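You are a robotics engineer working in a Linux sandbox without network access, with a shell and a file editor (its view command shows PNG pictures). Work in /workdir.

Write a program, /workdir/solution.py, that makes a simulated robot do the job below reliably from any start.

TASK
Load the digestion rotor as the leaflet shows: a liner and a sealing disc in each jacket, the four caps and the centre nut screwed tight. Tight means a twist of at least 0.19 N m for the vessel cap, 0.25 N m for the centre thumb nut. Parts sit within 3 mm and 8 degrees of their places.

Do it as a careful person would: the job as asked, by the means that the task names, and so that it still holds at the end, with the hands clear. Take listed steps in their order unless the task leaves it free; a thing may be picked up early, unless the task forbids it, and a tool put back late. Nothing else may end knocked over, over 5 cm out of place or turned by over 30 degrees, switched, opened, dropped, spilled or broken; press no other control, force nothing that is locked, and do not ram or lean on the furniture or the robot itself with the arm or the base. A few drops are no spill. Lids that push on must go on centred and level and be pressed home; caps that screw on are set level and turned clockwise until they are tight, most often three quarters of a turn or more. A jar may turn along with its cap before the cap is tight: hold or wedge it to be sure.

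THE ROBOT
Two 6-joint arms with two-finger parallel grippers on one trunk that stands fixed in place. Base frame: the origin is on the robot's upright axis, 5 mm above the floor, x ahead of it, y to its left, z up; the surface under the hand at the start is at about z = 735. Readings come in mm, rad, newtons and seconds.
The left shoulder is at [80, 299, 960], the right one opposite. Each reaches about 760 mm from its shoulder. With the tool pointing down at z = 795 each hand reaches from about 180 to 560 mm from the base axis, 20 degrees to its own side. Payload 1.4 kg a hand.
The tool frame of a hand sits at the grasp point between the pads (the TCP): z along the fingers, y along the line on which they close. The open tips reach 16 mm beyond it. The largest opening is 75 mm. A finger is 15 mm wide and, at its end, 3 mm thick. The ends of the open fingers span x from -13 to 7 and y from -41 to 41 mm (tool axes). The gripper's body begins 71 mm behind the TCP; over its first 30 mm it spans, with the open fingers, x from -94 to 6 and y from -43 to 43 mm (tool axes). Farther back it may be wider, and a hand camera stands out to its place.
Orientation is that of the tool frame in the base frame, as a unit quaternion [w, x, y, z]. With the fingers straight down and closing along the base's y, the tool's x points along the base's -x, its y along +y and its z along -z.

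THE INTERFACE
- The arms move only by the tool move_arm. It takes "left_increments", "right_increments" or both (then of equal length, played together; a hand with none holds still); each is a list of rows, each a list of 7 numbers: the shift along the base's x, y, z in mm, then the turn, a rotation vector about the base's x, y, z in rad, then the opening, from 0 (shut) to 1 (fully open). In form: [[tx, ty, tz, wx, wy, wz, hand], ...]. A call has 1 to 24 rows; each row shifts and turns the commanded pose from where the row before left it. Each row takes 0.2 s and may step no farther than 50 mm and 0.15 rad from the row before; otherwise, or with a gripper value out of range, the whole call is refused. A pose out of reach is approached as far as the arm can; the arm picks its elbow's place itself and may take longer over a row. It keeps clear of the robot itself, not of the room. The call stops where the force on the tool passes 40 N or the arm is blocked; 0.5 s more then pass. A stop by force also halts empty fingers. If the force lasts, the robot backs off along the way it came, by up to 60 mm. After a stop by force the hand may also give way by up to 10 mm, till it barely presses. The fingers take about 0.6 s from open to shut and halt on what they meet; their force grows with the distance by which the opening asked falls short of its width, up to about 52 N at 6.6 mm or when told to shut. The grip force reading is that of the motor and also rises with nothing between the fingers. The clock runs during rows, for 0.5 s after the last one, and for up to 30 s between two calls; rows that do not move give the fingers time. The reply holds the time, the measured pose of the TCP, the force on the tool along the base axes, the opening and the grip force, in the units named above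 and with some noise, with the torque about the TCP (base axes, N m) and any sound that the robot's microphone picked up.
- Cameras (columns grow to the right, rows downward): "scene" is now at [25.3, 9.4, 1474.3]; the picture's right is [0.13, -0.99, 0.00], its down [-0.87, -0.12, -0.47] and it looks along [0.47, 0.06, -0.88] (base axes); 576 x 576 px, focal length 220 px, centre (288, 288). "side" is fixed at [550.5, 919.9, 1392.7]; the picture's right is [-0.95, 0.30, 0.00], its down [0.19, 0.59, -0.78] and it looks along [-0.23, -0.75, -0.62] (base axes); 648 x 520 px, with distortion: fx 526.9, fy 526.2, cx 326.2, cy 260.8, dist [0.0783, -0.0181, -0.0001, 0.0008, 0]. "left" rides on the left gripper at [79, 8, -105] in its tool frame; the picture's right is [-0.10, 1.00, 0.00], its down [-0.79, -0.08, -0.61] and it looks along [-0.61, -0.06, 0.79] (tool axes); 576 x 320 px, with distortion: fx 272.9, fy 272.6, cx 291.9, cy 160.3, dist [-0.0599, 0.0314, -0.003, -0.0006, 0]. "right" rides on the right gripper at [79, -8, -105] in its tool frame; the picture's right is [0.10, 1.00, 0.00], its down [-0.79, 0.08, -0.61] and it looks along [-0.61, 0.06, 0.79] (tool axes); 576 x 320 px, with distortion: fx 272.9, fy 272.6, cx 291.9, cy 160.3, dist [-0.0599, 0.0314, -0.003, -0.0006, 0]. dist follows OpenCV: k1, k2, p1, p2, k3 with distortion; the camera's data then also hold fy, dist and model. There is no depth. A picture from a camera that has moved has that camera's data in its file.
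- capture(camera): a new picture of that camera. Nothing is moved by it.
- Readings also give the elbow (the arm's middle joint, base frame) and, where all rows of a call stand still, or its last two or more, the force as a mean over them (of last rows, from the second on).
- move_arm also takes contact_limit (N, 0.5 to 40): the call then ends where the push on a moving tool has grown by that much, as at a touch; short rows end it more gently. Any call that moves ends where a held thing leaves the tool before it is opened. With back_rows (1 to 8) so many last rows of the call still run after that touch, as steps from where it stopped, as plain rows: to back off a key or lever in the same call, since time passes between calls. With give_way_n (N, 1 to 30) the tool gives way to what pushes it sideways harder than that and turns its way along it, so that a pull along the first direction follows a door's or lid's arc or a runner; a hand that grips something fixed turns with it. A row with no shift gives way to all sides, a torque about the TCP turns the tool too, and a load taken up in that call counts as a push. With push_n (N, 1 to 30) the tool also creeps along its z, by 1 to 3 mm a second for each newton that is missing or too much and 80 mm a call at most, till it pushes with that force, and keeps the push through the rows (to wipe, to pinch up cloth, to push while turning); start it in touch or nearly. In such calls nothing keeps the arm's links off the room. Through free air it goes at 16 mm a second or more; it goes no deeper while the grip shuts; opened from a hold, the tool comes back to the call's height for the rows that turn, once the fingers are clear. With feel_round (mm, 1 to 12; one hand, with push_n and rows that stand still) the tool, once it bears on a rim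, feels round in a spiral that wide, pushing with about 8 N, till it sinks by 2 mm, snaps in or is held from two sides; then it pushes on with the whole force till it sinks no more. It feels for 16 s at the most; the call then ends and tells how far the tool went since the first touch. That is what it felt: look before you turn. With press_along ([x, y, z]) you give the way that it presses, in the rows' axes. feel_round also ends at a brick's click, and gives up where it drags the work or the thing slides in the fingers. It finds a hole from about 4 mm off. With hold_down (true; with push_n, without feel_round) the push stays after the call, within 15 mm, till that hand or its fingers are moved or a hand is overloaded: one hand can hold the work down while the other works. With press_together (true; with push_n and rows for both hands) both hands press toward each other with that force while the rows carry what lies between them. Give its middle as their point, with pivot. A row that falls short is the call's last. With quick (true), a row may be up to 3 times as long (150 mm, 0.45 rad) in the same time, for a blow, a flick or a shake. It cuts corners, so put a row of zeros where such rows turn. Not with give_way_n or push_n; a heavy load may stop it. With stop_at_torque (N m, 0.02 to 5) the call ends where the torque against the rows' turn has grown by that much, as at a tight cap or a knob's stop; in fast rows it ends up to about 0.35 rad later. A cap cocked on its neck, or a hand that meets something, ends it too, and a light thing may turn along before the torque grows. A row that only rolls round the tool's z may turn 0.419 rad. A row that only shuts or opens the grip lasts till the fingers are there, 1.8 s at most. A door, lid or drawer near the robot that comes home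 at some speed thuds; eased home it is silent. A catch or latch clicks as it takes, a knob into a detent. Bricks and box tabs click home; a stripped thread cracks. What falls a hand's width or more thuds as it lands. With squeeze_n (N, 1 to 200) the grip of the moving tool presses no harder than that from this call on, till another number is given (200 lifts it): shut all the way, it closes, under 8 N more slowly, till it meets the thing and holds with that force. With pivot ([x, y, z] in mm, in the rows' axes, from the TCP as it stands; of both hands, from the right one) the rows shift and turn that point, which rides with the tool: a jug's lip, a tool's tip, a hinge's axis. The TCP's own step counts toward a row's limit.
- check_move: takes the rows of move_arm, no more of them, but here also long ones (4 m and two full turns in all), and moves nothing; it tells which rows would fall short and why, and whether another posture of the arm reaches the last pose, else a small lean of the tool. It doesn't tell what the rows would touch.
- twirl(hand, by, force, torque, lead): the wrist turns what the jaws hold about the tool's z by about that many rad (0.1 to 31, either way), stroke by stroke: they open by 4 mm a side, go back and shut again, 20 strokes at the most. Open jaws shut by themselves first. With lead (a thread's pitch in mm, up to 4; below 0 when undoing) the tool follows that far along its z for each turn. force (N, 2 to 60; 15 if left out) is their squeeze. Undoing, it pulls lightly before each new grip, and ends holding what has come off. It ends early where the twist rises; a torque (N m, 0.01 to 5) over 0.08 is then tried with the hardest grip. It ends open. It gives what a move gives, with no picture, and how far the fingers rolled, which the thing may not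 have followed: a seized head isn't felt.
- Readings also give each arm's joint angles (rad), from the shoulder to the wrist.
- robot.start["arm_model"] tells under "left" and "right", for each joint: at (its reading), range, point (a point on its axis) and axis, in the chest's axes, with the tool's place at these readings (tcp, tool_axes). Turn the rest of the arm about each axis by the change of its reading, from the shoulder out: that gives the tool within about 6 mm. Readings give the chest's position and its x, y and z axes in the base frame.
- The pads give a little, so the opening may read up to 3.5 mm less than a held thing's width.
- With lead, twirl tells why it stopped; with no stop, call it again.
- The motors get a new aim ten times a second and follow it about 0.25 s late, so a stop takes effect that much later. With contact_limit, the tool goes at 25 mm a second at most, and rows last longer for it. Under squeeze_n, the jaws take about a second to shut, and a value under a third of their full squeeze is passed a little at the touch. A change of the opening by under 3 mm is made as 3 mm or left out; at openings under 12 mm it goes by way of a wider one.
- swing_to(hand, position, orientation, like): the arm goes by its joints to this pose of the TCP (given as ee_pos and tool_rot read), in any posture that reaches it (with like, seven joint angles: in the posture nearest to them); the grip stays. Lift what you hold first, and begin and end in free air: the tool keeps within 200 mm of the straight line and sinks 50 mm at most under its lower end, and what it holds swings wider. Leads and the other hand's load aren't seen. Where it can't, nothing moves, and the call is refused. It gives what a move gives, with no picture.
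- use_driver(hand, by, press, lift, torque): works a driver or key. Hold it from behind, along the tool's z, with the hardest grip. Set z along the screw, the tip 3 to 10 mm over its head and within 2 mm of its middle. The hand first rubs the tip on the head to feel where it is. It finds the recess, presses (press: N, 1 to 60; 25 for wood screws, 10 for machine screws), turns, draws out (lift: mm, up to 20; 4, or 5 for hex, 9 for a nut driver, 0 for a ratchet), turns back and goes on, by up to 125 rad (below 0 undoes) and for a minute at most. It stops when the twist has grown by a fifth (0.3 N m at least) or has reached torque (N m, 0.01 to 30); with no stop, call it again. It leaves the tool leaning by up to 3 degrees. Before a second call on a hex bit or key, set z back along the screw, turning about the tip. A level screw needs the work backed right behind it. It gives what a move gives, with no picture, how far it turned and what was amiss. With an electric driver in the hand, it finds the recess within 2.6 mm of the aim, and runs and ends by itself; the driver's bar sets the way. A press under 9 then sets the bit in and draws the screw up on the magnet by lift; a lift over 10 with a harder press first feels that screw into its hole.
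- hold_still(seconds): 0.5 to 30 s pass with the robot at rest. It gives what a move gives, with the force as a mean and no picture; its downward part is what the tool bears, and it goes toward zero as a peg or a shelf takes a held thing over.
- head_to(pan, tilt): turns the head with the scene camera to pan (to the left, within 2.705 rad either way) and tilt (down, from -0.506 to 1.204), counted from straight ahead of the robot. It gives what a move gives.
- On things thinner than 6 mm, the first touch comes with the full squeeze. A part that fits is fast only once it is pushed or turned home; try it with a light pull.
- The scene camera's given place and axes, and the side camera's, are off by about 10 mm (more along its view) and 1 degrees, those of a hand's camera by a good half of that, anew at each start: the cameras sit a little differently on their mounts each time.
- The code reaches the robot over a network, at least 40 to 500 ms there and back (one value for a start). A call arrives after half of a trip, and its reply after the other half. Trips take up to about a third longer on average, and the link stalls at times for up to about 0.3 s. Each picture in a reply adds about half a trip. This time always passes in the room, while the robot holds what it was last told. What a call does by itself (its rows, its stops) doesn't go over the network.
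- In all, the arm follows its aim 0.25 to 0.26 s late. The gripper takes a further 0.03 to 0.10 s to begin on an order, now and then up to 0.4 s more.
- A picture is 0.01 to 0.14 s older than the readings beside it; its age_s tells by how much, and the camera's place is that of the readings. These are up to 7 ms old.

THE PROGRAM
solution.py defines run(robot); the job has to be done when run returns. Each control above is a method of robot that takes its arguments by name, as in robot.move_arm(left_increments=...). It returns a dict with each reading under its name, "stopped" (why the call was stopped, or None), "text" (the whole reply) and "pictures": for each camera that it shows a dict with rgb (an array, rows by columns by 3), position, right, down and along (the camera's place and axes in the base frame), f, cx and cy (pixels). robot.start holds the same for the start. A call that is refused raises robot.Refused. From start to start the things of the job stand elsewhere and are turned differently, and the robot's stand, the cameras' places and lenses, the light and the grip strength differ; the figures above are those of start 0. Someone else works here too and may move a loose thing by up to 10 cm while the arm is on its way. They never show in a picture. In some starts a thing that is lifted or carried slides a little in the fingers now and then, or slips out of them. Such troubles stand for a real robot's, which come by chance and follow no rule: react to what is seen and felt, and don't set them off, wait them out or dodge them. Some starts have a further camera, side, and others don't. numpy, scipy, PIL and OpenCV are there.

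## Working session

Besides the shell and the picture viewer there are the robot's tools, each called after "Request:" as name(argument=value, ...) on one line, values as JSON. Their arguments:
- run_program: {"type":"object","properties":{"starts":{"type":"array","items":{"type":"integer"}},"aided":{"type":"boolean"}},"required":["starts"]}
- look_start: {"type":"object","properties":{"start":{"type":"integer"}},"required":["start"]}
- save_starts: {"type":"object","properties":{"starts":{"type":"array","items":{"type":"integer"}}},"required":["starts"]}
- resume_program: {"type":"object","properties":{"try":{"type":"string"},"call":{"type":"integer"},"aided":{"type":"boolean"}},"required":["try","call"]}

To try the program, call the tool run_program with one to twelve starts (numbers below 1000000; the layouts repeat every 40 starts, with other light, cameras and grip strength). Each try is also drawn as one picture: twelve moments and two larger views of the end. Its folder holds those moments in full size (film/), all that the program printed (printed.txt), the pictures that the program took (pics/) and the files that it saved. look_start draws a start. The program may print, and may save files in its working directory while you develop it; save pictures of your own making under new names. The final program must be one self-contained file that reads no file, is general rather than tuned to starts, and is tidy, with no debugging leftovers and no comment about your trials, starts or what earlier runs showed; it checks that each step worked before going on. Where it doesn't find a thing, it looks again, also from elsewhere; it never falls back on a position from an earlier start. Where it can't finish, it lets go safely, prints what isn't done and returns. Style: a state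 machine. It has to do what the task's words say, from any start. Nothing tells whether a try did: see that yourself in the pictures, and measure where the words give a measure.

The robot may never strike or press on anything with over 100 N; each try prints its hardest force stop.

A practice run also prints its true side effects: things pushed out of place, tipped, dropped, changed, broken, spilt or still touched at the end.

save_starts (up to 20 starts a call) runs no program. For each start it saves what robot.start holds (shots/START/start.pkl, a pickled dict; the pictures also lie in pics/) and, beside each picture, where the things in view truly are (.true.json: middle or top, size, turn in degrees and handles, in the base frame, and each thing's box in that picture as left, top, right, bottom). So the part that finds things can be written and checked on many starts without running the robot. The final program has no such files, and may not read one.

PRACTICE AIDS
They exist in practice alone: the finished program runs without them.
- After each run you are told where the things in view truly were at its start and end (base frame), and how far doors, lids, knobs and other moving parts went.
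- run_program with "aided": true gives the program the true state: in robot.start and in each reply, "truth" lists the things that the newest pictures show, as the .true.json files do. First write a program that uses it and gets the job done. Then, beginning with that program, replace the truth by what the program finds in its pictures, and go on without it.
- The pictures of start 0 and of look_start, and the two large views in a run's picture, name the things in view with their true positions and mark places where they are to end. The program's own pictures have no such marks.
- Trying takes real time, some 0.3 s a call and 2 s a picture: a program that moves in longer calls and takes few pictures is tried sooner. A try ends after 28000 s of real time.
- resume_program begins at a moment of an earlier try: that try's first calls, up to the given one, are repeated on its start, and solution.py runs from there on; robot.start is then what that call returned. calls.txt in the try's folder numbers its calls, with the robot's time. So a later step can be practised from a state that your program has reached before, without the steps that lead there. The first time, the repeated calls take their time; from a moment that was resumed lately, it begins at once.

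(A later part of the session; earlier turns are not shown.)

```bash
cd /workdir; cat src/00* src/10_geometry.py src/20_belief.py src/30_things.py
```

```text
"""Load a digestion rotor: jackets, liners, sealing discs, caps, shield and centre nut.

Lengths are in mm and angles in rad. One Kalman filter holds the places of all things together
with the errors of both arms and all cameras; it is fed with the outlines seen in each picture.
A state machine (class Job) surveys the bench, then fetches, seats and checks one part at a time.
"""
import math
from collections import Counter, namedtuple

import cv2
import numpy as np
from scipy import ndimage
from scipy.spatial.transform import Rotation

PI = math.pi
EYE = np.eye(3)
SIDES = ('left', 'right')


# ---------------------------------------------------------------- geometry

def rotm(vector):
    return cv2.Rodrigues(np.asarray(vector, float))[0]


def rotv(matrix):
    return Rotation.from_matrix(matrix).as_rotvec()


def rx(angle):
    c, s = math.cos(angle), math.sin(angle)
    return np.array([[1, 0, 0], [0, c, -s], [0, s, c]])


def ry(angle):
    c, s = math.cos(angle), math.sin(angle)
    return np.array([[c, 0, s], [0, 1, 0], [-s, 0, c]])


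def rz(angle):
    c, s = math.cos(angle), math.sin(angle)
    return np.array([[c, -s, 0], [s, c, 0], [0, 0, 1]])


def up(height):
    return np.array([0.0, 0.0, height])


def norm(vector):
    return np.sqrt(np.sum(np.square(vector), axis=-1))


def unit(vector):
    return vector / (norm(vector)[..., None] + 1e-12)


def apart(a, b):
    """Level distance between two points."""
    return math.hypot(a[0] - b[0], a[1] - b[1])


def bearing(vector):
    return math.atan2(vector[1], vector[0])


def wrap(angle, period=2 * PI):
    return (angle + period / 2) % period - period / 2


def lean(R):
    """Angle between a frame's z axis and the vertical."""
    return math.acos(max(-1.0, min(1.0, R[2, 2])))


def circle(radius, z, count):
    angles = np.arange(count) * 2 * PI / count
    return np.c_[radius * np.cos(angles), radius * np.sin(angles), np.full(count, float(z))]


def grid(*axes):
    return np.stack(np.meshgrid(*axes, indexing='ij'), -1).reshape(-1, len(axes)).astype(float)


def box_points(low, high, step):
    points = grid(*[np.linspace(a, b, math.ceil((b - a) / step) + 1) for a, b in zip(low, high)])
    return points[((points == low) | (points == high)).any(1)]


# ---------------------------------------------------------------- the robot's build

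DOWN = np.diag([-1.0, 1.0, -1.0])
ARM_BASE = {'left': np.array([60.0, 300.0, 960.0]), 'right': np.array([60.0, -300.0, 960.0])}
UPPER_ARM, FOREARM, FOREARM_BEND, WRIST_LINK = 264.0, math.hypot(245, 60), math.atan2(60, 245), 74.0
WRIST_TO_TCP = np.array([44.0, 0.0, 166.3])
JOINT_LOW = np.array([-2.58, -1.535, 0.40, -1.535, -1.535, -2.059])
JOINT_HIGH = np.array([2.58, 2.059, 3.054, 1.535, 1.535, 2.059])
FULL_GAP = 75.0
GRIP_POINT = np.array([1.5, 0.0, 10.5])
CHEST_PLATE = (np.array([-150.0, -445.0, 795.0]), np.array([163.0, 445.0, 895.0]))


def tool_axes(yaw, tilt):
    """Fingers down, closing level and across the yaw, and pointing forward by the tilt."""
    return rz(yaw) @ ry(-tilt) @ DOWN


def tool_yaw(R):
    return math.atan2(-R[0, 1], R[1, 1])


def link_ends(q):
    """Shoulder, elbow and the two wrist joints, from the arm's base."""
    swing, shoulder, elbow, wrist = q[:4]
    c, s, r, h = math.cos(swing), math.sin(swing), 20.0, 0.0
    points = [(r * c, r * s, h)]
    for length, angle in ((UPPER_ARM, shoulder), (FOREARM, shoulder + elbow - FOREARM_BEND),
                          (WRIST_LINK, shoulder + elbow + wrist)):
        r, h = r + length * math.sin(angle), h + length * math.cos(angle)
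        points.append((r * c, r * s, h))
    return np.array(points)


def forward(q):
    """Pose of the TCP from the arm's base."""
    R = rz(q[0]) @ ry(q[1] + q[2] + q[3] - PI) @ rx(q[4]) @ rz(q[5]) @ DOWN
    return link_ends(q)[3] + R @ WRIST_TO_TCP, R


def inverse(p, R):
    """Joint angles for a pose of the TCP from the arm's base, or None beyond the reach."""
    wrist = p - R @ WRIST_TO_TCP
    swing = bearing(wrist)
    M = rz(-swing) @ R @ DOWN
    pitch = math.atan2(M[0, 2], M[2, 2])
    r = math.hypot(wrist[0], wrist[1]) - 20 + WRIST_LINK * math.sin(pitch)
    h = wrist[2] + WRIST_LINK * math.cos(pitch)
    cosine = (r * r + h * h - UPPER_ARM ** 2 - FOREARM ** 2) / (2 * UPPER_ARM * FOREARM)
    if abs(cosine) > 1:
        return None
    bend = math.acos(cosine)
    shoulder = math.atan2(r, h) - math.atan2(FOREARM * math.sin(bend), UPPER_ARM + FOREARM * cosine)
    elbow = bend + FOREARM_BEND
    return np.array([swing, shoulder, elbow, pitch + PI - shoulder - elbow,
                     -math.asin(max(-1.0, min(1.0, M[1, 2]))), math.atan2(M[1, 0], M[1, 1])])


def jacobian(q):
    """Shift and turn of the TCP for a turn of each joint."""
    p, R = forward(q)
    columns = []
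    for step in 1e-5 * np.eye(6):
        p1, R1 = forward(q + step)
        turn = R1 @ R.T
        columns.append(np.r_[p1 - p, turn[2, 1], turn[0, 2], turn[1, 0]] / 1e-5)
    return np.array(columns).T


def joint_margin(q):
    return -1.0 if q is None else float(min((q - JOINT_LOW).min(), (JOINT_HIGH - q).min()))


def gravity_load(q):
    """Each joint's load from the arm's weight, scaled by how far that joint gives."""
    pitch = q[1] + q[2] + q[3] - PI
    wrist = -(99 + 60 * math.cos(q[4])) * math.sin(pitch)
    elbow = wrist + 2.4 * FOREARM * math.sin(q[1] + q[2] - FOREARM_BEND)
    shoulder = elbow + 3.6 * UPPER_ARM * math.sin(q[1])
    return np.array([0, shoulder, elbow, 4 * wrist, -240 * math.sin(q[4]) * math.cos(pitch), 0]) * 9.81e-3


def finger_points():
    points = []
    for z in np.r_[np.linspace(16, -55, 14), -62, -70]:
        rise = min(1.0, (16 - z) / 71)
        front, thick = -4 - 90 * rise, 3 + 22 * rise
        for x in np.linspace(front, 7, int((7 - front) / 6) + 2):
            points += [(x, 2 * rise, z), (x, thick, z)]
        for y in np.arange(2 * rise + 5, thick - 1, 5):
            points += [(front, y, z), (7, y, z)]
    return np.array(points)


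FINGER = finger_points()
GRIPPER_BODY = np.vstack([box_points((-94, -43, -85), (6, 43, -66), 9),
                          box_points((-88, -30, -200), (-14, 30, -85), 15),
                          box_points((-14, -12, -116), (75, 12, -107), 12),
                          box_points((72, -22, -132), (103, 22, -100), 12),
                          box_points((-80, -95, -200), (-8, 95, -136), 24)])
FINGER_BACK = np.array([(7, 0, 17), (7, 3, 17), (7, 7, -12), (7, 24, -52), (7, 24, -75), (7, 0, -75)], float)
FINGER_INSIDE = np.array([(7, 0, 17), (-6, 0, 17), (-19, 0, 0), (-45, 0, -36), (-90, 0, -60), (7, 0, -75)], float)
FINGER_OUTLINES = (((7, 2.3, 12), (7, 6.6, -12), 1), ((7, 7.4, -14), (7, 21.4, -48), 1),
                   ((-8.2, 0, 12), (-18, 0, 0), -1), ((-20.8, 0, -4), (-33.5, 0, -24), -1))


def hand_points(gap):
    """Points on the surface of the gripper, in the tool frame."""
    finger = FINGER + [0, gap / 2, 0]
    return np.vstack([finger, finger * [1, -1, 1], GRIPPER_BODY])


# ---------------------------------------------------------------- what is believed

class Belief:
    """The joint covariance of all uncertain frames; each frame keeps its own mean."""

    def __init__(self):
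        self.cov = np.zeros((0, 0))
        self.members = []

    def enrol(self, member, sigma):
        first = len(self.cov)
        self.cov = np.pad(self.cov, (0, len(sigma)))
        self.cov[first:, first:] = np.diag(np.square(sigma))
        self.members.append(member)
        return slice(first, first + len(sigma))

    def means(self):
        return [member.mean() for member in self.members]

    def set_means(self, means, change):
        for member, mean in zip(self.members, means):
            member.set_mean(mean, change[member.slot])


class Frame:
    """An uncertain rigid pose within a parent frame."""

    def __init__(self, belief, parent, p, R, sigma):
        self.belief, self.parent, self.p, self.R = belief, parent, np.array(p, float), R
        self.slot = belief.enrol(self, sigma)

    def parent_pose(self):
        return self.parent.pose() if self.parent else (np.zeros(3), EYE)

    def pose(self):
        p, R = self.parent_pose()
        return p + R @ self.p, R @ self.R

    def mean(self):
        return self.p, self.R

    def set_mean(self, mean, change):
        self.p, self.R = mean[0] + change[:3], rotm(change[3:]) @ mean[1]

    def own_motions(self):
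        return np.eye(6)

    def motions(self):
        """How the frame shifts at the world's origin and turns with each number of the belief."""
        total = self.parent.motions() if self.parent else np.zeros((6, len(self.belief.cov)))
        axes, own = self.parent_pose()[1], self.own_motions()
        turn = axes @ own[3:]
        total[:, self.slot] = np.vstack([axes @ own[:3] + np.cross(self.pose()[0], turn.T).T, turn])
        return total

    def loosen(self, sigma, pivot=None):
        """Allow for a shift, and a turn about the pivot, both in the parent's axes."""
        spread = np.diag(np.array(sigma, float))
        if pivot is not None:
            spread[:3, 3:] = np.cross(spread[3:, 3:].T, self.p - pivot).T
        self.belief.cov[self.slot, self.slot] += spread @ spread.T

    def put(self, parent, p, R, sigma, pivot=None):
        """Start afresh from a pose within a parent."""
        self.parent, self.p, self.R = parent, np.array(p, float), R
        self.belief.cov[self.slot, :] = 0
        self.belief.cov[:, self.slot] = 0
        self.loosen(sigma, pivot)

    def pose_in(self, other):
        (p, R), (origin, axes) = self.pose(), other.pose()
        return (p - origin) @ axes, axes.T @ R


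class Tool(Frame):
    """The true TCP. Each joint is off its reading by an offset, sag, play and a local remainder."""
    SIGMA = np.array([[12, 12, 12, 50, 50, 50], [0, 1.2, 1.5, 2.5, 3, 0],
                      [1.5, .8, .8, 1, 1, 1], [1, 1, 1.2, 2.5, 2.5, 2.5]]) * 1e-3
    USUAL = np.array([[0, 0, 0, 0, 0, 0], [0, .6, .5, 2, 3.5, 0],
                      [-2.5, -1, -.5, -.5, -1, -.6], [0, 0, 0, 0, 0, 0]]) * 1e-3

    def __init__(self, belief, side, q):
        self.side, self.errors, self.q, self.play, self.gap = side, self.USUAL.copy(), q, np.zeros(6), FULL_GAP
        base = Frame(belief, None, ARM_BASE[side], EYE, [3, 3, 3, .006, .006, .003])
        super().__init__(belief, base, *forward(q), self.SIGMA.ravel())
        self.move(q, self.play)

    @staticmethod
    def causes(q, play):
        return np.array([np.ones(6), gravity_load(q), play, np.ones(6)])

    def true_angles(self, q, play):
        return q + (self.errors * self.causes(q, play)).sum(0)

    def move(self, q, play):
        """Take new readings; the local remainder fades as the arm goes elsewhere."""
        kept = math.exp(-norm(q - self.q) / 1.5)
        rest = slice(self.slot.stop - 6, self.slot.stop)
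        self.belief.cov[rest, :] *= kept
        self.belief.cov[:, rest] *= kept
        self.belief.cov[rest, rest] += np.diag((1 - kept ** 2) * self.SIGMA[3] ** 2)
        self.q, self.play = q, play
        self.set_mean(self.errors * [[1], [1], [1], [kept]], np.zeros(24))

    def mean(self):
        return self.errors

    def set_mean(self, mean, change):
        self.errors = mean + change.reshape(4, 6)
        self.p, self.R = forward(self.true_angles(self.q, self.play))

    def own_motions(self):
        joints = jacobian(self.true_angles(self.q, self.play))
        return np.hstack([joints * cause for cause in self.causes(self.q, self.play)])

    def pose_at(self, q):
        """Where the TCP would truly be at these readings."""
        (origin, axes), (p, R) = self.parent_pose(), forward(self.true_angles(q, np.zeros(6)))
        return origin + axes @ p, axes @ R

    def solve(self, p, R):
        """The readings at which the TCP truly has this pose, or None."""
        origin, axes = self.parent_pose()
        angles = inverse((p - origin) @ axes, axes.T @ R)
        if angles is None:
            return None
        q = angles - self.errors[0]
        return q + angles - self.true_angles(q, np.zeros(6))


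# ---------------------------------------------------------------- the things of the job

OTHER, WHITE, OCHRE, RED, BLUE, NAVY, BLACK, STEEL = range(8)
END, WALL, BORE = range(3)
HEX_NORMALS = circle(1, 0, 6)[:3, :2]


class Solid:
    """A round or six-sided prism along z. The bevels are those of its foot, its top and its bore's mouth."""

    def __init__(self, colour, radius, bottom, top, bore=0.0, bevels=(0, 0, 0), six_sided=False, at=(0, 0)):
        self.colour, self.radius, self.bottom, self.top = colour, radius, bottom, top
        self.bore, self.six_sided, self.at = bore, six_sided, np.array([at[0], at[1], 0.0])
        if six_sided:
            outward, slide = np.repeat(circle(1, 0, 6), 6, 0), np.tile(np.linspace(-.45, .45, 6), 6)[:, None]
        else:
            outward, slide = circle(1, 0, 72 if radius > 40 else 28 if radius > 11 else 12), 0
        along = np.cross(up(1), outward)
        rims = [(radius, bottom, 1, -1, bevels[0]), (radius, top, 1, 1, bevels[1])]
        rims += [(bore, bottom, -1, -1, 0), (bore, top, -1, 1, bevels[2])] if bore else []
        self.corners = np.vstack([r * (outward + slide * along) + up(z) for r, z, _, _, _ in rims])
        self.wall_cuts = np.vstack([bevel * out * outward for _, _, out, _, bevel in rims])
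        self.end_cuts = np.repeat([up(bevel * end) for _, _, _, end, bevel in rims], len(outward), 0)
        self.tangents = np.tile(along, (len(rims), 1))

    def crossing(self, eye, rays, radius):
        """Where rays enter and leave the endless prism of this radius."""
        if self.six_sided:
            start, rate = HEX_NORMALS @ eye[:2], rays[:, :2] @ HEX_NORMALS.T + 1e-12
            a, b = (-radius - start) / rate, (radius - start) / rate
            return np.minimum(a, b).max(1), np.maximum(a, b).min(1)
        a, b = rays[:, 0] ** 2 + rays[:, 1] ** 2 + 1e-12, rays[:, :2] @ eye[:2]
        square = b * b - a * (eye[:2] @ eye[:2] - radius ** 2)
        root = np.sqrt(np.maximum(square, 0))
        return np.where(square > 0, (-b - root) / a, np.inf), np.where(square > 0, (root - b) / a, -np.inf)

    def hit(self, eye, rays):
        """Distance along each ray and the face that it meets."""
        eye = eye - self.at
        a, b = (self.bottom - eye[2]) / (rays[:, 2] + 1e-12), (self.top - eye[2]) / (rays[:, 2] + 1e-12)
        near, far = np.minimum(a, b), np.maximum(a, b)
        enter, leave = self.crossing(eye, rays, self.radius)
        distance, face = np.maximum(near, enter), np.where(enter > near, WALL, END)
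        if self.bore:
            bore_enter, bore_leave = self.crossing(eye, rays, self.bore)
            within = (bore_enter < distance) & (distance < bore_leave)
            distance, face = np.where(within, bore_leave, distance), np.where(within, BORE, face)
        return np.where((distance < np.minimum(far, leave)) & (distance > 0), distance, np.inf), face

    def outline(self, eye):
        """Points on the rims and sides as seen from the eye, without and with the bevels, and their tangents."""
        eye = eye - self.at
        facing_wall, facing_end = (((eye - self.corners) * cuts).sum(1) for cuts in (self.wall_cuts, self.end_cuts))
        on_end = (facing_wall * facing_end < 0) & (abs(facing_wall) > abs(facing_end))
        rims = self.corners - np.where(on_end[:, None], self.wall_cuts, self.end_cuts)
        if self.six_sided:
            angles, radius = (np.arange(6) + .5) * PI / 3, self.radius / math.cos(PI / 6)
        else:
            half = math.acos(min(1.0, self.radius / max(1e-6, math.hypot(eye[0], eye[1]))))
            angles, radius = bearing(eye) + np.array([-half, half]), self.radius
        count = int(np.clip((self.top - self.bottom) / 3, 2, 14))
        angle, z = grid(angles, self.bottom + (self.top - self.bottom) * (np.arange(count) + .5) / count).T
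        sides = np.c_[radius * np.cos(angle), radius * np.sin(angle), z]
        return (np.vstack([self.corners, sides]) + self.at, np.vstack([rims, sides]) + self.at,
                np.vstack([self.tangents, np.tile(up(1), (len(z), 1))]))


SOCKETS = np.array([(39.0, 39.0, 0), (-39.0, 39.0, 0), (-39.0, -39.0, 0), (39.0, -39.0, 0)])
ROTOR_SOLIDS = [Solid(WHITE, 88, 3.6, 16, 0, (0, 2, 0)), Solid(WHITE, 10.1, 16, 124.8), Solid(STEEL, 4.2, 124.8, 161.3)] + \
               [Solid(NAVY, 22.9, 16, 31.8, 17.9, (0, 0, 2), True, socket) for socket in SOCKETS]

# body: the prism that a search looks for; grip and width: where the fingers take the part;
# entry and seat: height of its foot over the bench where it first meets its place, and where it rests.
Kind = namedtuple('Kind', 'name count height radius body solids grip width entry seat')
ROTOR = Kind('rotor', 1, 162, 88, ROTOR_SOLIDS[0], ROTOR_SOLIDS, 0, 0, 0, 0)
JACKET = Kind('jacket', 4, 80, 20, Solid(OCHRE, 19, 0, 80),
              [Solid(OCHRE, 17.7, 0, 17.8, six_sided=True), Solid(OCHRE, 19, 17.8, 80, 14.6, (0, 0, 1.2))],
              70, 36.5, 32, 16)
LINER = Kind('liner', 4, 72, 17.3, Solid(WHITE, 14.8, 0, 72),
             [Solid(WHITE, 14.55, 0, 62, 11.45, (0.6, 0, 0)), Solid(WHITE, 17.3, 62, 72, 11.45, (0, 0.2, 1.4))],
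             68, 33, 96, 34)
DISC = Kind('sealing disc', 4, 18, 16.5, Solid(RED, 16.5, 9.5, 18),
            [Solid(WHITE, 11.3, 0, 9.5, 0, (1.4, 0, 0)), Solid(RED, 16.5, 9.5, 18, 0, (0, 0.6, 0))],
            14.5, 31.7, 106, 96.5)
CAP = Kind('cap', 4, 38, 24.5, Solid(BLUE, 24, 0, 38), [Solid(BLUE, 24.2, 0, 38, 0, (1, 1.9, 0))], 31, 47.5, 114.5, 94)
SHIELD = Kind('shield', 1, 24, 76, Solid(OCHRE, 76, 0, 6),
              [Solid(OCHRE, 76, 0, 6.2, 0, (0, 0.5, 0)), Solid(WHITE, 19.1, 6.2, 24.2, 5.25, (0, 0.7, 0.4))],
              16, 37.2, 162, 125)
NUT = Kind('centre nut', 1, 24, 19, Solid(BLACK, 19, 6, 24),
           [Solid(BLACK, 8, 0, 6), Solid(BLACK, 19, 6, 24, 5.1, (0, 0.6, 0.2))], 15, 36.5, 162, 157)
LEAFLET_ORDER = (JACKET, LINER, DISC, CAP, SHIELD, NUT)


class Thing(Frame):
    """The rotor or a part. Its parent is the bench, the rotor or the tool that holds it."""

    def __init__(self, belief, kind):
        super().__init__(belief, None, np.zeros(3), EYE, np.zeros(6))
        self.kind = kind
        self.support = 0.0      # share of its outline that the last picture of it confirmed
        self.seen_in = None     # the last picture that confirmed it
        self.certain = False    # seen too well to be something else
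        self.flats_known = False

    def centre(self):
        p, R = self.pose()
        return p + R[:, 2] * self.kind.height / 2

    def bound(self):
        return math.hypot(self.kind.radius, self.kind.height / 2) + 1

    def upright(self):
        return lean(self.pose()[1]) < 0.3


def cast(things, eye, rays):
    """For each ray the distance, colour and face of what it meets first."""
    nearest, colour, face = np.full(len(rays), np.inf), np.full(len(rays), OTHER), np.full(len(rays), END)
    for thing in things:
        offset = thing.centre() - eye
        close = np.flatnonzero(offset @ offset - (rays @ offset) ** 2 < thing.bound() ** 2)
        if not len(close):
            continue
        p, R = thing.pose()
        local_eye, local_rays = (eye - p) @ R, rays[close] @ R
        for solid in thing.kind.solids:
            distance, met = solid.hit(local_eye, local_rays)
            first = distance < nearest[close]
            index = close[first]
            nearest[index], colour[index], face[index] = distance[first], solid.colour, met[first]
    return nearest, colour, face

cat: 'src/00*': No such file or directory
```

```bash
cd /workdir; cat src/40_view.py
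```

```text
# ---------------------------------------------------------------- pictures

def ramp(value, low, high):
    return np.clip((value - low) / (high - low), 0, 1)


def picture_pose(picture):
    axes = np.array([picture['right'], picture['down'], picture['along']]).T
    return np.array(picture['position'], float), Rotation.from_matrix(axes).as_matrix()


class View:
    """A picture with its lens, its camera's frame, and how well each pixel matches each colour."""

    def __init__(self, picture, camera, tools, bench_z):
        self.camera = camera
        self.raw = np.asarray(picture['rgb'])
        self.height, self.width = self.raw.shape[:2]
        self.focal = np.array([picture['f'], picture.get('fy', picture['f'])])
        self.middle = np.array([picture['cx'], picture['cy']]) - 0.5
        self.distortion = np.array(picture.get('dist', np.zeros(5)), float)
        self.eye, self.axes = camera.pose()
        self.tools = tools
        self.mask_robot()
        self.rgb = self.balanced(bench_z)
        self.likeness = self.classify(cv2.GaussianBlur(self.rgb, (0, 0), 0.6))

    def project(self, points):
        local = (points - self.eye) @ self.axes
        depth = np.maximum(local[..., 2], 1e-3)
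        x, y = np.clip(local[..., 0] / depth, -20, 20), np.clip(local[..., 1] / depth, -20, 20)
        k1, k2, p1, p2, k3 = self.distortion
        r2 = np.minimum(x * x + y * y, 2.0)
        gain = 1 + r2 * (k1 + r2 * (k2 + r2 * k3)) + 2 * p1 * y + 2 * p2 * x
        return np.stack([x * gain + p2 * r2, y * gain + p1 * r2], -1) * self.focal + self.middle

    def rays(self, pixels):
        level = (np.asarray(pixels, float).reshape(-1, 1, 2) - self.middle) / self.focal
        level = cv2.undistortPoints(level, EYE, self.distortion).reshape(-1, 2)
        return unit(np.c_[level, np.ones(len(level))] @ self.axes.T)

    @staticmethod
    def sample(image, pixels, beyond=0.0):
        flat = np.clip(pixels, -9, 9999).astype(np.float32).reshape(-1, 2)
        sheet = np.resize(flat, (len(flat) // 512 + 1, 512, 2))
        values = cv2.remap(image, sheet, None, cv2.INTER_LINEAR, borderValue=beyond)
        return values.reshape((-1,) + image.shape[2:])[:len(flat)].reshape(pixels.shape[:-1] + image.shape[2:])

    def mm_per_pixel(self, points):
        return norm(points - self.eye) / self.focal[0]

    def paint(self, mask, points, hull=True):
        points = points[(points - self.eye) @ self.axes[:, 2] > 15]
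        if len(points) > 2:
            pixels = self.project(points).round().astype(np.int32)
            cv2.fillPoly(mask, [cv2.convexHull(pixels) if hull else pixels], 1.0)

    def mask_robot(self):
        """Mark where the robot hides the bench (hidden) and where it hides a held part (covered)."""
        hidden, covered = np.zeros((2, self.height, self.width), np.float32)
        self.paint(hidden, box_points(*CHEST_PLATE, 40) + [10, 0, 0])
        dark = cv2.blur(self.raw[..., 1], (3, 3)) < 0.7 * np.median(self.raw[..., 1])
        hidden = cv2.morphologyEx(hidden * dark, cv2.MORPH_OPEN, np.ones((17, 17)))
        for tool in self.tools:
            p, R = tool.pose()
            for sign in (1, -1):
                back, inside = [(face + [0, tool.gap / 2, 0]) * [1, sign, 1] @ R.T + p
                                for face in (FINGER_BACK, FINGER_INSIDE)]
                if tool is self.camera.parent:
                    self.paint(covered, back, False)
                    self.paint(hidden, inside, False)
                else:
                    self.paint(hidden, np.vstack([back, inside]))
            if tool is self.camera.parent:
                self.paint(covered, box_points((-20, -45, -90), (7, 45, -58), 20) @ R.T + p)
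                continue
            self.paint(hidden, GRIPPER_BODY @ R.T + p)
            joints = link_ends(tool.q) + ARM_BASE[tool.side]
            ball = 48 * unit(box_points((-1, -1, -1), (1, 1, 1), 1))
            for a, b in zip(joints, joints[1:]):
                self.paint(hidden, np.vstack([ball + a + (b - a) * share for share in np.linspace(0, 1, 5)]))
        self.covered = cv2.dilate(covered, np.ones((3, 3)))
        self.hidden = cv2.dilate(np.maximum(hidden, covered), np.ones((7, 7)))
        for mask in (self.covered, self.hidden):
            mask[:4], mask[-4:], mask[:, :4], mask[:, -4:] = 1, 1, 1, 1

    def balanced(self, bench_z):
        """The picture with its brightness and colour cast set by the bench top."""
        rgb, bench = self.raw.astype(np.float32), np.array([100, 112, 122], np.float32)
        pixels = grid(np.arange(6, self.width, 6), np.arange(6, self.height, 6))
        rays = self.rays(pixels)
        spots = self.eye + rays * ((bench_z - self.eye[2]) / np.minimum(rays[:, 2], -1e-3))[:, None]
        colours = self.sample(rgb, pixels) + 1
        blueness = np.log(colours[:, 2] / colours[:, 0])
        plain = (abs(spots[:, 0] - 480) < 320) & (abs(spots[:, 1]) < 750) & (abs(blueness - 0.2) < 0.17) & \
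                (colours[:, 1] > 45) & (colours[:, 1] < 185) & (self.sample(self.hidden, pixels) < 0.5)
        if plain.sum() < 40:
            return rgb
        level = np.percentile(colours[plain, 1], 40)
        tint = np.median(colours[plain] / colours[plain, 1:2], 0)
        return rgb * (np.clip(bench / bench[1] / tint, 0.88, 1.14) * np.clip(108 / level, 0.6, 1.8)).astype(np.float32)

    @staticmethod
    def classify(rgb):
        red, green, blue = np.log(rgb + 6).transpose(2, 0, 1)
        warmth, redness, light = red - blue, red - green, rgb[..., 1]
        grey = ramp(warmth, -0.17, -0.09) * ramp(warmth, 0.30, 0.18)
        reddish = ramp(redness - 0.62 * warmth, -0.03, 0.08)
        likeness = {WHITE: grey * ramp(light, 70, 115),
                    OCHRE: ramp(warmth, 0.22, 0.45) * ramp(redness, 0.03, 0.12) * (1 - reddish),
                    RED: ramp(redness, 0.15, 0.4) * reddish,
                    BLUE: ramp(warmth, -0.40, -0.62),
                    NAVY: ramp(warmth, -0.28, -0.45),
                    BLACK: ramp(light, 98, 74) * ramp(abs(warmth), 0.22, 0.12)}
        likeness[STEEL] = grey
        return {colour: np.ascontiguousarray(image, np.float32) for colour, image in likeness.items()}

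    def mask_of(self, things, margin):
        """The pixels that the robot or these things account for."""
        mask = self.hidden.copy()
        for thing in things:
            p, R = thing.pose()
            for solid in thing.kind.solids:
                ends = (solid.bottom - margin / 2, solid.top + margin / 2)
                self.paint(mask, np.vstack([circle(solid.radius + margin, z, 16) + solid.at for z in ends]) @ R.T + p)
        return mask

    def shows(self, colour, points, mask):
        """Mean likeness over the last axis of the points, and the share of them that is not masked."""
        pixels = self.project(points)
        clear = 1 - self.sample(mask, pixels, 1.0)
        return (self.sample(self.likeness[colour], pixels) * clear).sum(-1) / (clear.sum(-1) + 0.5), clear.mean(-1)

    def match(self, kind, feet, axes, mask):
        """How much it looks as if a part had its foot and its axis so, for many such poses."""
        body = kind.body
        sight = feet + axes * (body.bottom + body.top) / 2 - self.eye
        across = unit(np.cross(axes, sight))
        away = np.cross(across, axes) * -np.sign((sight * axes).sum(-1, keepdims=True) + 1e-9)
        levels = np.linspace(body.bottom + 1, body.top - 1, 4)
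        inner = np.vstack([circle(0.75 * body.radius, z, 8) for z in levels])
        arc = circle(1, 0, 8)[1:4]
        rim = np.vstack([np.tile([(1, 0, 0), (-1, 0, 0)], (4, 1)), arc, -arc])
        rim_levels = np.r_[np.repeat(levels, 2), [body.top + 3] * 3, [body.bottom - 3] * 3]
        frames = np.stack([across, away, axes + 0 * across], 1)
        radius = body.radius + np.maximum(4, 2 * norm(sight) / self.focal[0])
        outer = rim * radius[:, None, None] + rim_levels[:, None] * up(1)
        filled, visible = self.shows(body.colour, feet[:, None] + inner @ frames, mask)
        spilt, _ = self.shows(body.colour, feet[:, None] + outer @ frames, mask)
        return (filled - 0.8 * spilt) * ramp(visible, 0.15, 0.6)


class Outline:
    """Points on the visible edges of a frame, and where a view shows these edges."""

    def __init__(self, view, frame, points, tangents, colours, darker):
        self.view, self.frame, self.points, self.tangents = view, frame, points, tangents
        self.colours, self.darker = colours, darker
        self.found, self.normals, self.trust = np.zeros((len(points), 2)), None, np.zeros(len(points))

    @staticmethod
    def trace(view, frame, points, tangents):
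        p, R = frame.pose()
        placed = points @ R.T + p
        pixels = view.project(placed)
        along = unit(view.project(placed + 0.2 * tangents @ R.T) - pixels)
        return placed, pixels, np.c_[along[:, 1], -along[:, 0]]

    @classmethod
    def of_thing(cls, view, thing, scene):
        p, R = thing.pose()
        pieces = [solid.outline((view.eye - p) @ R) for solid in thing.kind.solids]
        corners, points, tangents = (np.vstack(column) for column in zip(*pieces))
        placed, pixels, normals = cls.trace(view, thing, corners, tangents)
        mask = view.covered if thing.parent is view.camera.parent else view.hidden
        index = np.flatnonzero(view.sample(mask, pixels, 1.0) < 0.5)
        if not len(index):
            return cls(view, thing, points[index], tangents[index], np.zeros((0, 2), int), np.zeros(0))
        probes = pixels[index, None] + np.array([-2, -0.3, 0.3, 2])[:, None] * normals[index, None]
        depth, colour, face = (column.reshape(-1, 4) for column in cast(scene, view.eye, view.rays(probes)))
        nearer, slack = norm(placed[index] - view.eye)[:, None] - depth[:, 1:3], 2 + 2 * view.mm_per_pixel(placed[index])
        bore, alike = face == BORE, colour[:, :-1] == colour[:, 1:]
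        darker = (bore[:, 2:].all(1) * 1.0 - bore[:, :2].all(1)) * (bore[:, 1] != bore[:, 2]) * alike[:, 1]
        clean = ((alike == [True, False, True]).all(1) | (darker != 0)) & (nearer.max(1) < 9 + slack) & (nearer.min(1) < slack)
        return cls(view, thing, points[index[clean]], tangents[index[clean]], colour[clean, 1:3], darker[clean])

    @classmethod
    def of_fingers(cls, view, tool):
        points, tangents, outward = [], [], []
        for sign in (1, -1):
            for a, b, side in FINGER_OUTLINES:
                line = (np.linspace(a, b, 10) + [0, tool.gap / 2, 0]) * [1, sign, 1]
                points.append(line)
                tangents.append(np.tile(unit(line[1] - line[0]), (10, 1)))
                outward.append(np.tile([0, sign * side, 0], (10, 1)))
        points, tangents = np.vstack(points), np.vstack(tangents)
        _, pixels, normals = cls.trace(view, tool, points, tangents)
        beside = cls.trace(view, tool, points + np.vstack(outward), tangents)[1]
        leaving = ((beside - pixels) * normals).sum(1) > 0
        colours = np.where(leaving[:, None], [BLACK, OTHER], [OTHER, BLACK])
        return cls(view, tool, points, tangents, colours, np.where(leaving, -1.0, 1.0))

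    def quality(self, step, before, after):
        """How well a step in colour between two pixels suits each edge; the edges run along the first axis."""
        like = np.zeros((2, 2) + before.shape[:-1])
        for side in (0, 1):
            for colour in set(self.colours[:, side]) - {OTHER}:
                rows = self.colours[:, side] == colour
                like[side][:, rows] = self.view.sample(self.view.likeness[colour], np.array([before[rows], after[rows]]))
        first, second = self.colours[:, :1], self.colours[:, 1:]
        fits_before = np.where(first == OTHER, 1 - 0.75 * like[1, 0], 0.15 + 0.85 * like[0, 0])
        fits_after = np.where(second == OTHER, 1 - 0.75 * like[0, 1], 0.15 + 0.85 * like[1, 1])
        fits = np.where(first == second, 0.6 * np.maximum(fits_before, fits_after), fits_before * fits_after)
        return ramp(norm(step), 0.35, 1.6) * fits * (self.darker[:, None] * step.sum(-1) <= 0)

    def scan(self, shifts, blur):
        """How well the outline suits the view, give or take so many pixels, after each of these shifts."""
        view = self.view
        placed, _, normals = self.trace(view, self.frame, self.points, self.tangents)
        pixels = view.project(placed[:, None] + shifts)
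        before, after = pixels - blur * normals[:, None], pixels + blur * normals[:, None]
        step = np.sqrt(view.sample(view.rgb, after) + 10) - np.sqrt(view.sample(view.rgb, before) + 10)
        return self.quality(step, before, after).mean(0)

    def search(self, reach):
        """Look across each edge, this many pixels either way, for the step between its two colours."""
        view = self.view
        _, pixels, normals = self.trace(view, self.frame, self.points, self.tangents)
        offsets = np.arange(-reach - 2.5, reach + 2.51, 0.5)
        lines = pixels[:, None] + offsets[:, None] * normals[:, None]
        along = np.c_[-normals[:, 1], normals[:, 0]][:, None]
        profile = np.sqrt(sum(view.sample(view.rgb, lines + k * along) for k in (-1, 0, 1)) / 3 + 10)
        step = profile[:, 6:-2] - profile[:, 2:-6]
        strength = norm(step)
        quality = self.quality(step, lines[:, :-8], lines[:, 8:])[:, 1:-1]
        quality *= (strength[:, 1:-1] >= strength[:, 2:]) & (strength[:, 1:-1] > strength[:, :-2])
        offsets = offsets[5:-5]
        best = (quality * np.sqrt(np.minimum(strength[:, 1:-1], 4)) * np.exp(-0.5 * (offsets / reach) ** 2)).argmax(1)
        rows = np.arange(len(best))
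        a, b, c = (strength[rows, best + k] for k in range(3))
        shift = offsets[best] + np.clip(0.25 * (a - c) / np.minimum(a - 2 * b + c, -1e-6), -0.25, 0.25)
        self.found, self.normals = pixels + shift[:, None] * normals, normals
        self.trust = ramp(quality[rows, best], 0.05, 0.5)

    def misses(self):
        p, R = self.frame.pose()
        return ((self.found - self.view.project(self.points @ R.T + p)) * self.normals).sum(1)

    def slopes(self):
        """How far each edge moves in the picture with a shift or turn of the frame against the camera."""
        p, R = self.frame.pose()
        placed = self.points @ R.T + p
        moved = self.view.project(placed[:, None] + 0.01 * EYE) - self.view.project(placed)[:, None]
        by_shift = (moved * self.normals[:, None]).sum(-1) / 0.01
        return np.c_[by_shift, np.cross(placed, by_shift)]

    def support(self):
        """The share of the outline that the view bears out."""
        return float(np.mean(np.minimum(1, 2.5 * self.trust) * ramp(abs(self.misses()), 1.8, 0.9)))

    def correct(self, prior, change, tolerance):
        """One round of the iterated Kalman update. Returns the change from the prior and the new covariance."""
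        belief, view = self.frame.belief, self.view
        misses, slopes = self.misses(), self.slopes()
        weights = self.trust / (1 + (misses / tolerance) ** 2) ** 2
        weights = weights / (0.45 ** 2 * (1 + weights.sum() / 15))
        relative = self.frame.motions() - view.camera.motions()
        information, spread = slopes.T * weights @ slopes, belief.cov @ relative.T
        gain = spread @ np.linalg.inv(np.eye(6) + information @ relative @ spread)
        change = gain @ (slopes.T @ (weights * misses) + information @ relative @ change)
        belief.set_means(prior, change)
        view.eye, view.axes = view.camera.pose()
        learnt = gain @ information @ spread.T
        return change, belief.cov - (learnt + learnt.T) / 2
```

```bash
cd /workdir; cat src/50_world.py
```

```text
# ---------------------------------------------------------------- finding and tracking things

def read_angles(side, reply):
    """Joint readings, sharpened with the finer reading of the TCP's place."""
    joints, sign = reply[side + '_joint angles'], 1 if side == 'left' else -1
    q = np.array([-sign * joints[0], joints[1], joints[3], joints[4], sign * (joints[5] - PI / 2), sign * joints[6]])
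    shifts = jacobian(q)[:3]
    error = reply[side + '_ee_pos'] - ARM_BASE[side] - forward(q)[0]
    return q + shifts.T @ np.linalg.solve(shifts @ shifts.T + EYE * 170.0 ** 2, error)


def workspace(step):
    """Points of the bench, in its frame, on which a part may stand."""
    spots = grid(np.arange(110, 860, step), np.arange(-860, 900, step), [0])
    return spots[np.hypot(spots[:, 0] - ARM_BASE['left'][0], abs(spots[:, 1]) - ARM_BASE['left'][1]) < 810]


def window(middle, reach, step):
    steps = np.arange(-(reach // step), reach // step + 1) * step
    return middle + grid(steps, steps, [0])


def resting_poses(kind, tumbled):
    """Ways in which a part can rest: its foot as seen from the spot under its middle, and its axes."""
    poses = [(np.zeros(3), EYE)]
    if tumbled and kind is not SHIELD:
        if kind in (DISC, CAP, NUT):
            poses.append((up(kind.height), rx(PI)))
        for angle in np.arange(24) * PI / 12:
            poses.append((rz(angle) @ [-kind.height / 2, 0, (kind.radius + kind.body.radius) / 2], rz(angle) @ ry(PI / 2)))
    return poses


Fit = namedtuple('Fit', 'support count means cov')


class World:
    """Where everything is, as far as the pictures have shown."""
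    SOCKET_RIMS = np.vstack([np.vstack([circle(20.6, 32, 6), circle(23.8, 32, 6) @ rz(PI / 6)]) + socket
                             for socket in SOCKETS])

    def __init__(self, start):
        self.belief = belief = Belief()
        self.bench = Frame(belief, None, up(738), EYE, [0, 0, 10, 0, 0, 0])
        self.head = Frame(belief, None, np.zeros(3), EYE, np.zeros(6))
        self.tools = {side: Tool(belief, side, read_angles(side, start)) for side in SIDES}
        self.cameras = {'scene': Frame(belief, self.head, np.zeros(3), EYE, [10, 10, 16, .02, .02, .02])}
        for side, tool in self.tools.items():
            (p, R), (eye, axes) = forward(tool.q), picture_pose(start['pictures'][side])
            self.cameras[side] = Frame(belief, tool, (eye - ARM_BASE[side] - p) @ R, R.T @ axes, [7, 6, 8, .012, .012, .012])
        self.rotor = Thing(belief, ROTOR)
        self.parts = []
        self.mounts_known = set()
        self.clutter = None
        self.dismissed = []     # kinds and places for which a close look found no such part

    def located(self):
        return [thing for thing in [self.rotor] + self.parts if thing.parent]

    def loose(self, kind):
        return [part for part in self.parts if part.parent is self.bench and part.kind is kind]

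    def missing(self):
        """The kinds of which not all parts are located."""
        return [kind for kind in (SHIELD, JACKET, CAP, DISC, LINER, NUT)
                if sum(part.kind is kind for part in self.located()) < kind.count]

    def spare(self, kind):
        """A part of this kind that is not located."""
        for part in self.parts:
            if part.kind is kind and not part.parent:
                return part
        self.parts.append(Thing(self.belief, kind))
        return self.parts[-1]

    def view(self, name, picture):
        if name == 'scene':
            self.head.p, self.head.R = picture_pose(picture)
        return View(picture, self.cameras[name], list(self.tools.values()), self.bench.p[2])

    def observe(self, name, picture):
        """Confirm and sharpen the places of the things in a picture, and forget those that are gone."""
        view, rotor, tool = self.view(name, picture), self.rotor, self.tools.get(name)
        if tool and tool.gap > 30 and all(part.parent is not tool for part in self.parts):
            self.fit_fingers(view)
        if rotor.parent is None or self.in_view(view, rotor) and self.confirm(view, rotor) is False:
            self.find_rotor(view)
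        if tool and rotor.seen_in is view and not rotor.flats_known:
            self.find_socket_flats(view)
        for part in sorted(self.parts, key=lambda part: norm(part.centre() - view.eye)):
            if part.parent and self.in_view(view, part) and self.confirm(view, part) is False:
                if part.parent is self.bench and self.gone(view, part):
                    part.parent = None
        return view

    def in_view(self, view, thing):
        offset = thing.centre() - view.eye
        return (view.camera.parent is self.head or norm(offset) < 480) and offset @ view.axes[:, 2] > 0.45 * norm(offset)

    def gone(self, view, part):
        """Whether the view shows much of a part's place, and nothing of its colour there."""
        body, (p, R) = part.kind.body, part.pose()
        points = np.vstack([circle(0.7 * body.radius, z, 8) for z in np.linspace(body.bottom, body.top, 5)]) @ R.T + p
        nearer = [thing for thing in self.located()
                  if thing is not part and norm(thing.centre() - view.eye) < norm(part.centre() - view.eye)]
        filled, visible = view.shows(body.colour, points, view.mask_of(nearer, 2))
        return visible > 0.5 and filled < 0.2

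    def doubt(self, view, thing):
        """Uncertainty in mm of a thing's place across the line of sight."""
        relative, centre = thing.motions() - view.camera.motions(), thing.centre()
        shift = relative[:3] + np.cross(relative[3:].T, centre).T
        across = np.cross(shift.T, unit(centre - view.eye)).T
        return math.sqrt(np.trace(across @ self.belief.cov @ across.T))

    def fit(self, view, frame, shift=None, reaches=(6, 4, 2.5, 2)):
        """Fit a thing or the fingers to a view, beginning with a shift. Leaves the belief as it was."""
        belief = self.belief
        prior, change, cov, outline = belief.means(), np.zeros(len(belief.cov)), belief.cov, None
        if shift is not None:
            middle, (p, R) = up((frame.kind.body.bottom + frame.kind.body.top) / 2), frame.pose()
            mark = Outline(view, frame, np.array([middle, middle]), None, None, None)
            mark.found, mark.normals, mark.trust = view.project(p + R @ middle + shift), np.eye(2), np.ones(2)
            for _ in range(2):
                change, _ = mark.correct(prior, change, math.inf)
        for count, reach in enumerate(reaches):
            if count % 2 == 0:
                outline = Outline.of_fingers(view, frame) if isinstance(frame, Tool) else \
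                    Outline.of_thing(view, frame, self.located())
            if len(outline.points) < 16:
                break
            outline.search(reach)
            for tolerance in (reach, 0.55 * reach):
                change, cov = outline.correct(prior, change, tolerance)
        fitted = Fit(outline.support() if len(outline.points) >= 16 else 0.0, len(outline.points), belief.means(), cov)
        self.adopt(view, prior, belief.cov)
        return fitted

    def adopt(self, view, means, cov):
        self.belief.cov = cov
        self.belief.set_means(means, np.zeros(len(cov)))
        view.eye, view.axes = view.camera.pose()

    def accept(self, view, thing, fitted):
        self.adopt(view, fitted.means, fitted.cov)
        thing.support, thing.seen_in = fitted.support, view
        close = view.camera.parent is not self.head and fitted.count > 30
        thing.certain |= fitted.support > (0.68 if close else 0.9 if thing.upright() else 1)

    def fit_fingers(self, view):
        """Learn how the camera sits on its hand from where it shows the fingers."""
        camera, tool = view.camera, view.camera.parent
        if tool.side not in self.mounts_known:
            outline = Outline.of_fingers(view, tool)
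            placed, _, normals = Outline.trace(view, tool, outline.points, outline.tangents)
            dark = ramp(view.rgb.max(2), 105, 65)
            for step, margin in ((2.5, 7), (0.7, 3)):
                shifts = step * grid(*[np.arange(-8, 9)] * 3)
                pixels = view.project(placed - (shifts @ tool.pose()[1].T)[:, None])
                inward = margin * normals * outline.darker[:, None]
                scores = (view.sample(dark, pixels + inward) - view.sample(dark, pixels - inward)).mean(1)
                camera.p = camera.p + shifts[np.argmax(scores - (norm(shifts) / 200) ** 2)]
                view.eye, view.axes = camera.pose()
        fitted = self.fit(view, tool, reaches=(3, 2) if tool.side in self.mounts_known else (8, 6, 4, 3, 2))
        if fitted.support > 0.6:
            self.adopt(view, fitted.means, fitted.cov)
            self.mounts_known.add(tool.side)
        view.mask_robot()

    def rotor_scores(self, view, spots, yaws):
        """How much it looks as if the rotor, with what it carries, stood on each spot at each yaw."""
        spots = (spots + self.bench.p)[:, None]
        plate, visible = view.shows(WHITE, spots + circle(82, 16, 24), view.hidden)
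        plate = plate - view.shows(WHITE, spots + circle(100, 10, 24), view.hidden)[0]
        marks = [(NAVY, self.SOCKET_RIMS)]
        for kind in (JACKET, CAP):
            cores = [part.p + circle(10, z, 4) for part in self.parts if part.parent is self.rotor and part.kind is kind
                     for z in (0.4 * kind.height, 0.8 * kind.height)]
            marks += [(kind.body.colour, np.vstack(cores))] if cores else []
        scores = [plate + np.mean([view.shows(colour, spots + points @ rz(yaw).T, view.hidden)[0]
                                   for colour, points in marks], 0) for yaw in yaws]
        return np.array(scores).T / 2 * ramp(visible, 0.1, 0.4)[:, None]

    def best_rotor_pose(self, view, spots, yaws):
        scores = self.rotor_scores(view, spots, yaws)
        spot, yaw = np.unravel_index(scores.argmax(), scores.shape)
        return scores.max(), spots[spot], yaws[yaw]

    def rough_shift(self, view, thing, outline):
        """Where a thing seems to be if its place is too unsure for its edges to be found at once."""
        doubt, scale = self.doubt(view, thing), view.mm_per_pixel(thing.centre())
        if thing.parent is not self.bench or doubt < 1.5 * scale:
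            return None
        step = max(1.5 * scale, doubt / 7)
        shifts = window(np.zeros(3), min(3.5 * doubt + 4, 80), step)
        if thing is self.rotor and doubt > 5:
            scores = self.rotor_scores(view, thing.p + shifts, [bearing(thing.R[:, 0])])[:, 0]
        else:
            scores = outline.scan(shifts, step / scale)
        return shifts[np.argmax(scores - 0.01 * (norm(shifts) / doubt) ** 2)]

    def confirm(self, view, thing):
        """Look for a thing at or near its place. True if it is there, False if not, None if the place is hidden."""
        held = isinstance(thing.parent, Tool)
        outline = Outline.of_thing(view, thing, self.located())
        if len(outline.points) < 20 or held and thing.parent is not view.camera.parent:
            return None
        if held:
            drift, pivot = np.array([.6, .06, .6, .003, .02, .003]), GRIP_POINT
        elif thing.parent is self.bench:
            drift, pivot = np.array([.3, .3, 0, 0, 0, .004]), None
        else:
            drift, pivot = np.array([.05, .05, .1, .001, .001, .002]), None
        cov, fits = self.belief.cov, []
        for scale in (1, 20):
            self.belief.cov = cov.copy()
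            thing.loosen(scale * drift, pivot)
            fits.append(self.fit(view, thing, self.rough_shift(view, thing, outline),
                                 (6, 4, 2.5, 2) if scale == 1 else (12, 9, 6, 4, 2.5, 2)))
            if fits[0].support > 0.75:
                break
        self.belief.cov = cov
        best = fits[-1] if fits[-1].support > max(0.6, fits[0].support + 0.12) else fits[0]
        if best.support > 0.5:
            self.accept(view, thing, best)
        return best.support > 0.5

    def try_poses(self, view, thing, parent, poses, sigma, needed, pivot=None):
        """Fit a thing from each of several poses and keep the best, if its outline has the needed support."""
        belief = self.belief
        former, means, cov, fits = thing.parent, belief.means(), belief.cov, []
        for p, R in poses:
            belief.cov = cov.copy()
            thing.put(parent, p, R, sigma, pivot)
            fits.append(self.fit(view, thing, reaches=(9, 6, 4, 3, 2.5, 2)[2 * (view.camera.parent is self.head):]))
        best = max(fits, key=lambda fitted: fitted.support * min(1, fitted.count / 22))
        if best.support * min(1, best.count / 22) < needed:
            thing.parent = former
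            self.adopt(view, means, cov)
            return False
        self.accept(view, thing, best)
        return True

    def find_rotor(self, view):
        rotor = self.rotor
        yaw = bearing(rotor.R[:, 0]) if rotor.parent else 0.0
        spots = window(rotor.p, 150, 7) if rotor.parent else workspace(8)
        spots = spots[np.argsort(-self.rotor_scores(view, spots, [yaw])[:, 0])[:40]]
        _, spot, yaw = self.best_rotor_pose(view, spots, yaw + np.arange(-18, 18) * PI / 36)
        score, spot, yaw = self.best_rotor_pose(view, window(spot, 8, 2), yaw + np.arange(-3, 4) * PI / 120)
        if rotor.parent:
            turned = wrap(yaw - bearing(rotor.R[:, 0]), PI / 2)
            yaws = bearing(rotor.R[:, 0]) + turned + np.array([0, -PI / 2 * np.sign(turned)])
        else:
            yaws = [yaw, yaw + PI / 2]
        if score > 0.25:
            self.try_poses(view, rotor, self.bench, [(spot, rz(yaw)) for yaw in yaws], [30, 30, 0, 0, 0, .2], 0.5)

    def find_socket_flats(self, view):
        """The sockets' places repeat with each quarter turn of the rotor, their flats do not."""
        rotor, scores = self.rotor, []
        for _ in range(2):
            rotor.R = rotor.R @ rz(PI / 2)
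            outline = Outline.of_thing(view, rotor, self.located())
            rims = (outline.colours == NAVY).any(1)
            outline.search(3)
            scores.append(np.sum((outline.trust * np.exp(-0.5 * (outline.misses() / 0.7) ** 2))[rims]) / (rims.sum() + 30))
        if scores[0] > scores[1]:
            rotor.R = rotor.R @ rz(PI / 2)
        rotor.flats_known = abs(scores[0] - scores[1]) > 0.12

    def find_missing(self, view):
        for tumbled in (False, True):
            for kind in self.missing():
                self.find_parts(view, kind, tumbled)

    def find_parts(self, view, kind, tumbled):
        """Search the view for parts of a kind that are not located."""
        from_head, mask = view.camera.parent is self.head, view.mask_of(self.located(), 1)
        spots = workspace(3 if from_head else 2.5)
        middles = spots + self.bench.p + up(15 if tumbled else (kind.body.bottom + kind.body.top) / 2)
        near = (view.mm_per_pixel(middles) < 1.7) | from_head
        probes = middles[near, None] + circle(0.5 * kind.body.radius, 0, 3)
        spots = spots[near][view.shows(kind.body.colour, probes, mask)[0] > 0.3]
        taken = [(other.centre(), other.kind.radius + kind.radius - 8) for other in self.located() if other.parent is self.bench]
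        for place, radius in taken + [(place, 20) for dismissed, place in self.dismissed if dismissed is kind and from_head]:
            spots = spots[norm(spots[:, :2] - place[:2]) > radius]
        spots, poses = spots[::len(spots) // 6000 + 1], resting_poses(kind, tumbled)
        scores = np.array([view.match(kind, self.bench.p + spots + foot, R[:, 2], mask) for foot, R in poses]).T
        for _ in range(kind.count + 8):
            if kind not in self.missing() or not scores.size or scores.max() < 0.25:
                return
            here = np.flatnonzero(norm(spots - spots[scores.max(1).argmax()]) < kind.radius + 15)
            local = scores[here]
            ranked = [0] + [k for k in np.argsort(-local.max(0))[:5] if k and local[:, k].max() > local.max() - 0.15]
            guesses = [(spots[here[local[:, k].argmax()]] + poses[k][0], poses[k][1]) for k in ranked]
            part = self.spare(kind)
            part.flats_known = part.certain = False
            needed = 0.68 + 0.3 * max(0.0, 0.6 - local.max())
            self.try_poses(view, part, self.bench, guesses, [20, 20, .2, .003, .003, .3], needed)
            scores[here] = 0

    def find_flats(self, view, jacket):
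        """Find how a jacket's six-sided foot is turned about its axis."""
        R, scores, angles = jacket.R, [], np.arange(20) * PI / 60
        for angle in angles:
            jacket.R = R @ rz(angle)
            outline = Outline.of_thing(view, jacket, self.located())
            foot = outline.points[:, 2] < 19
            if foot.sum() < 10:
                jacket.R = R
                return
            outline.search(2)
            scores.append(np.mean((outline.trust * np.exp(-0.5 * (outline.misses() / 0.7) ** 2))[foot]))
        jacket.R = R @ rz(angles[np.argmax(np.roll(scores, 1) + 2 * np.array(scores) + np.roll(scores, -1))])
        jacket.flats_known = True
```

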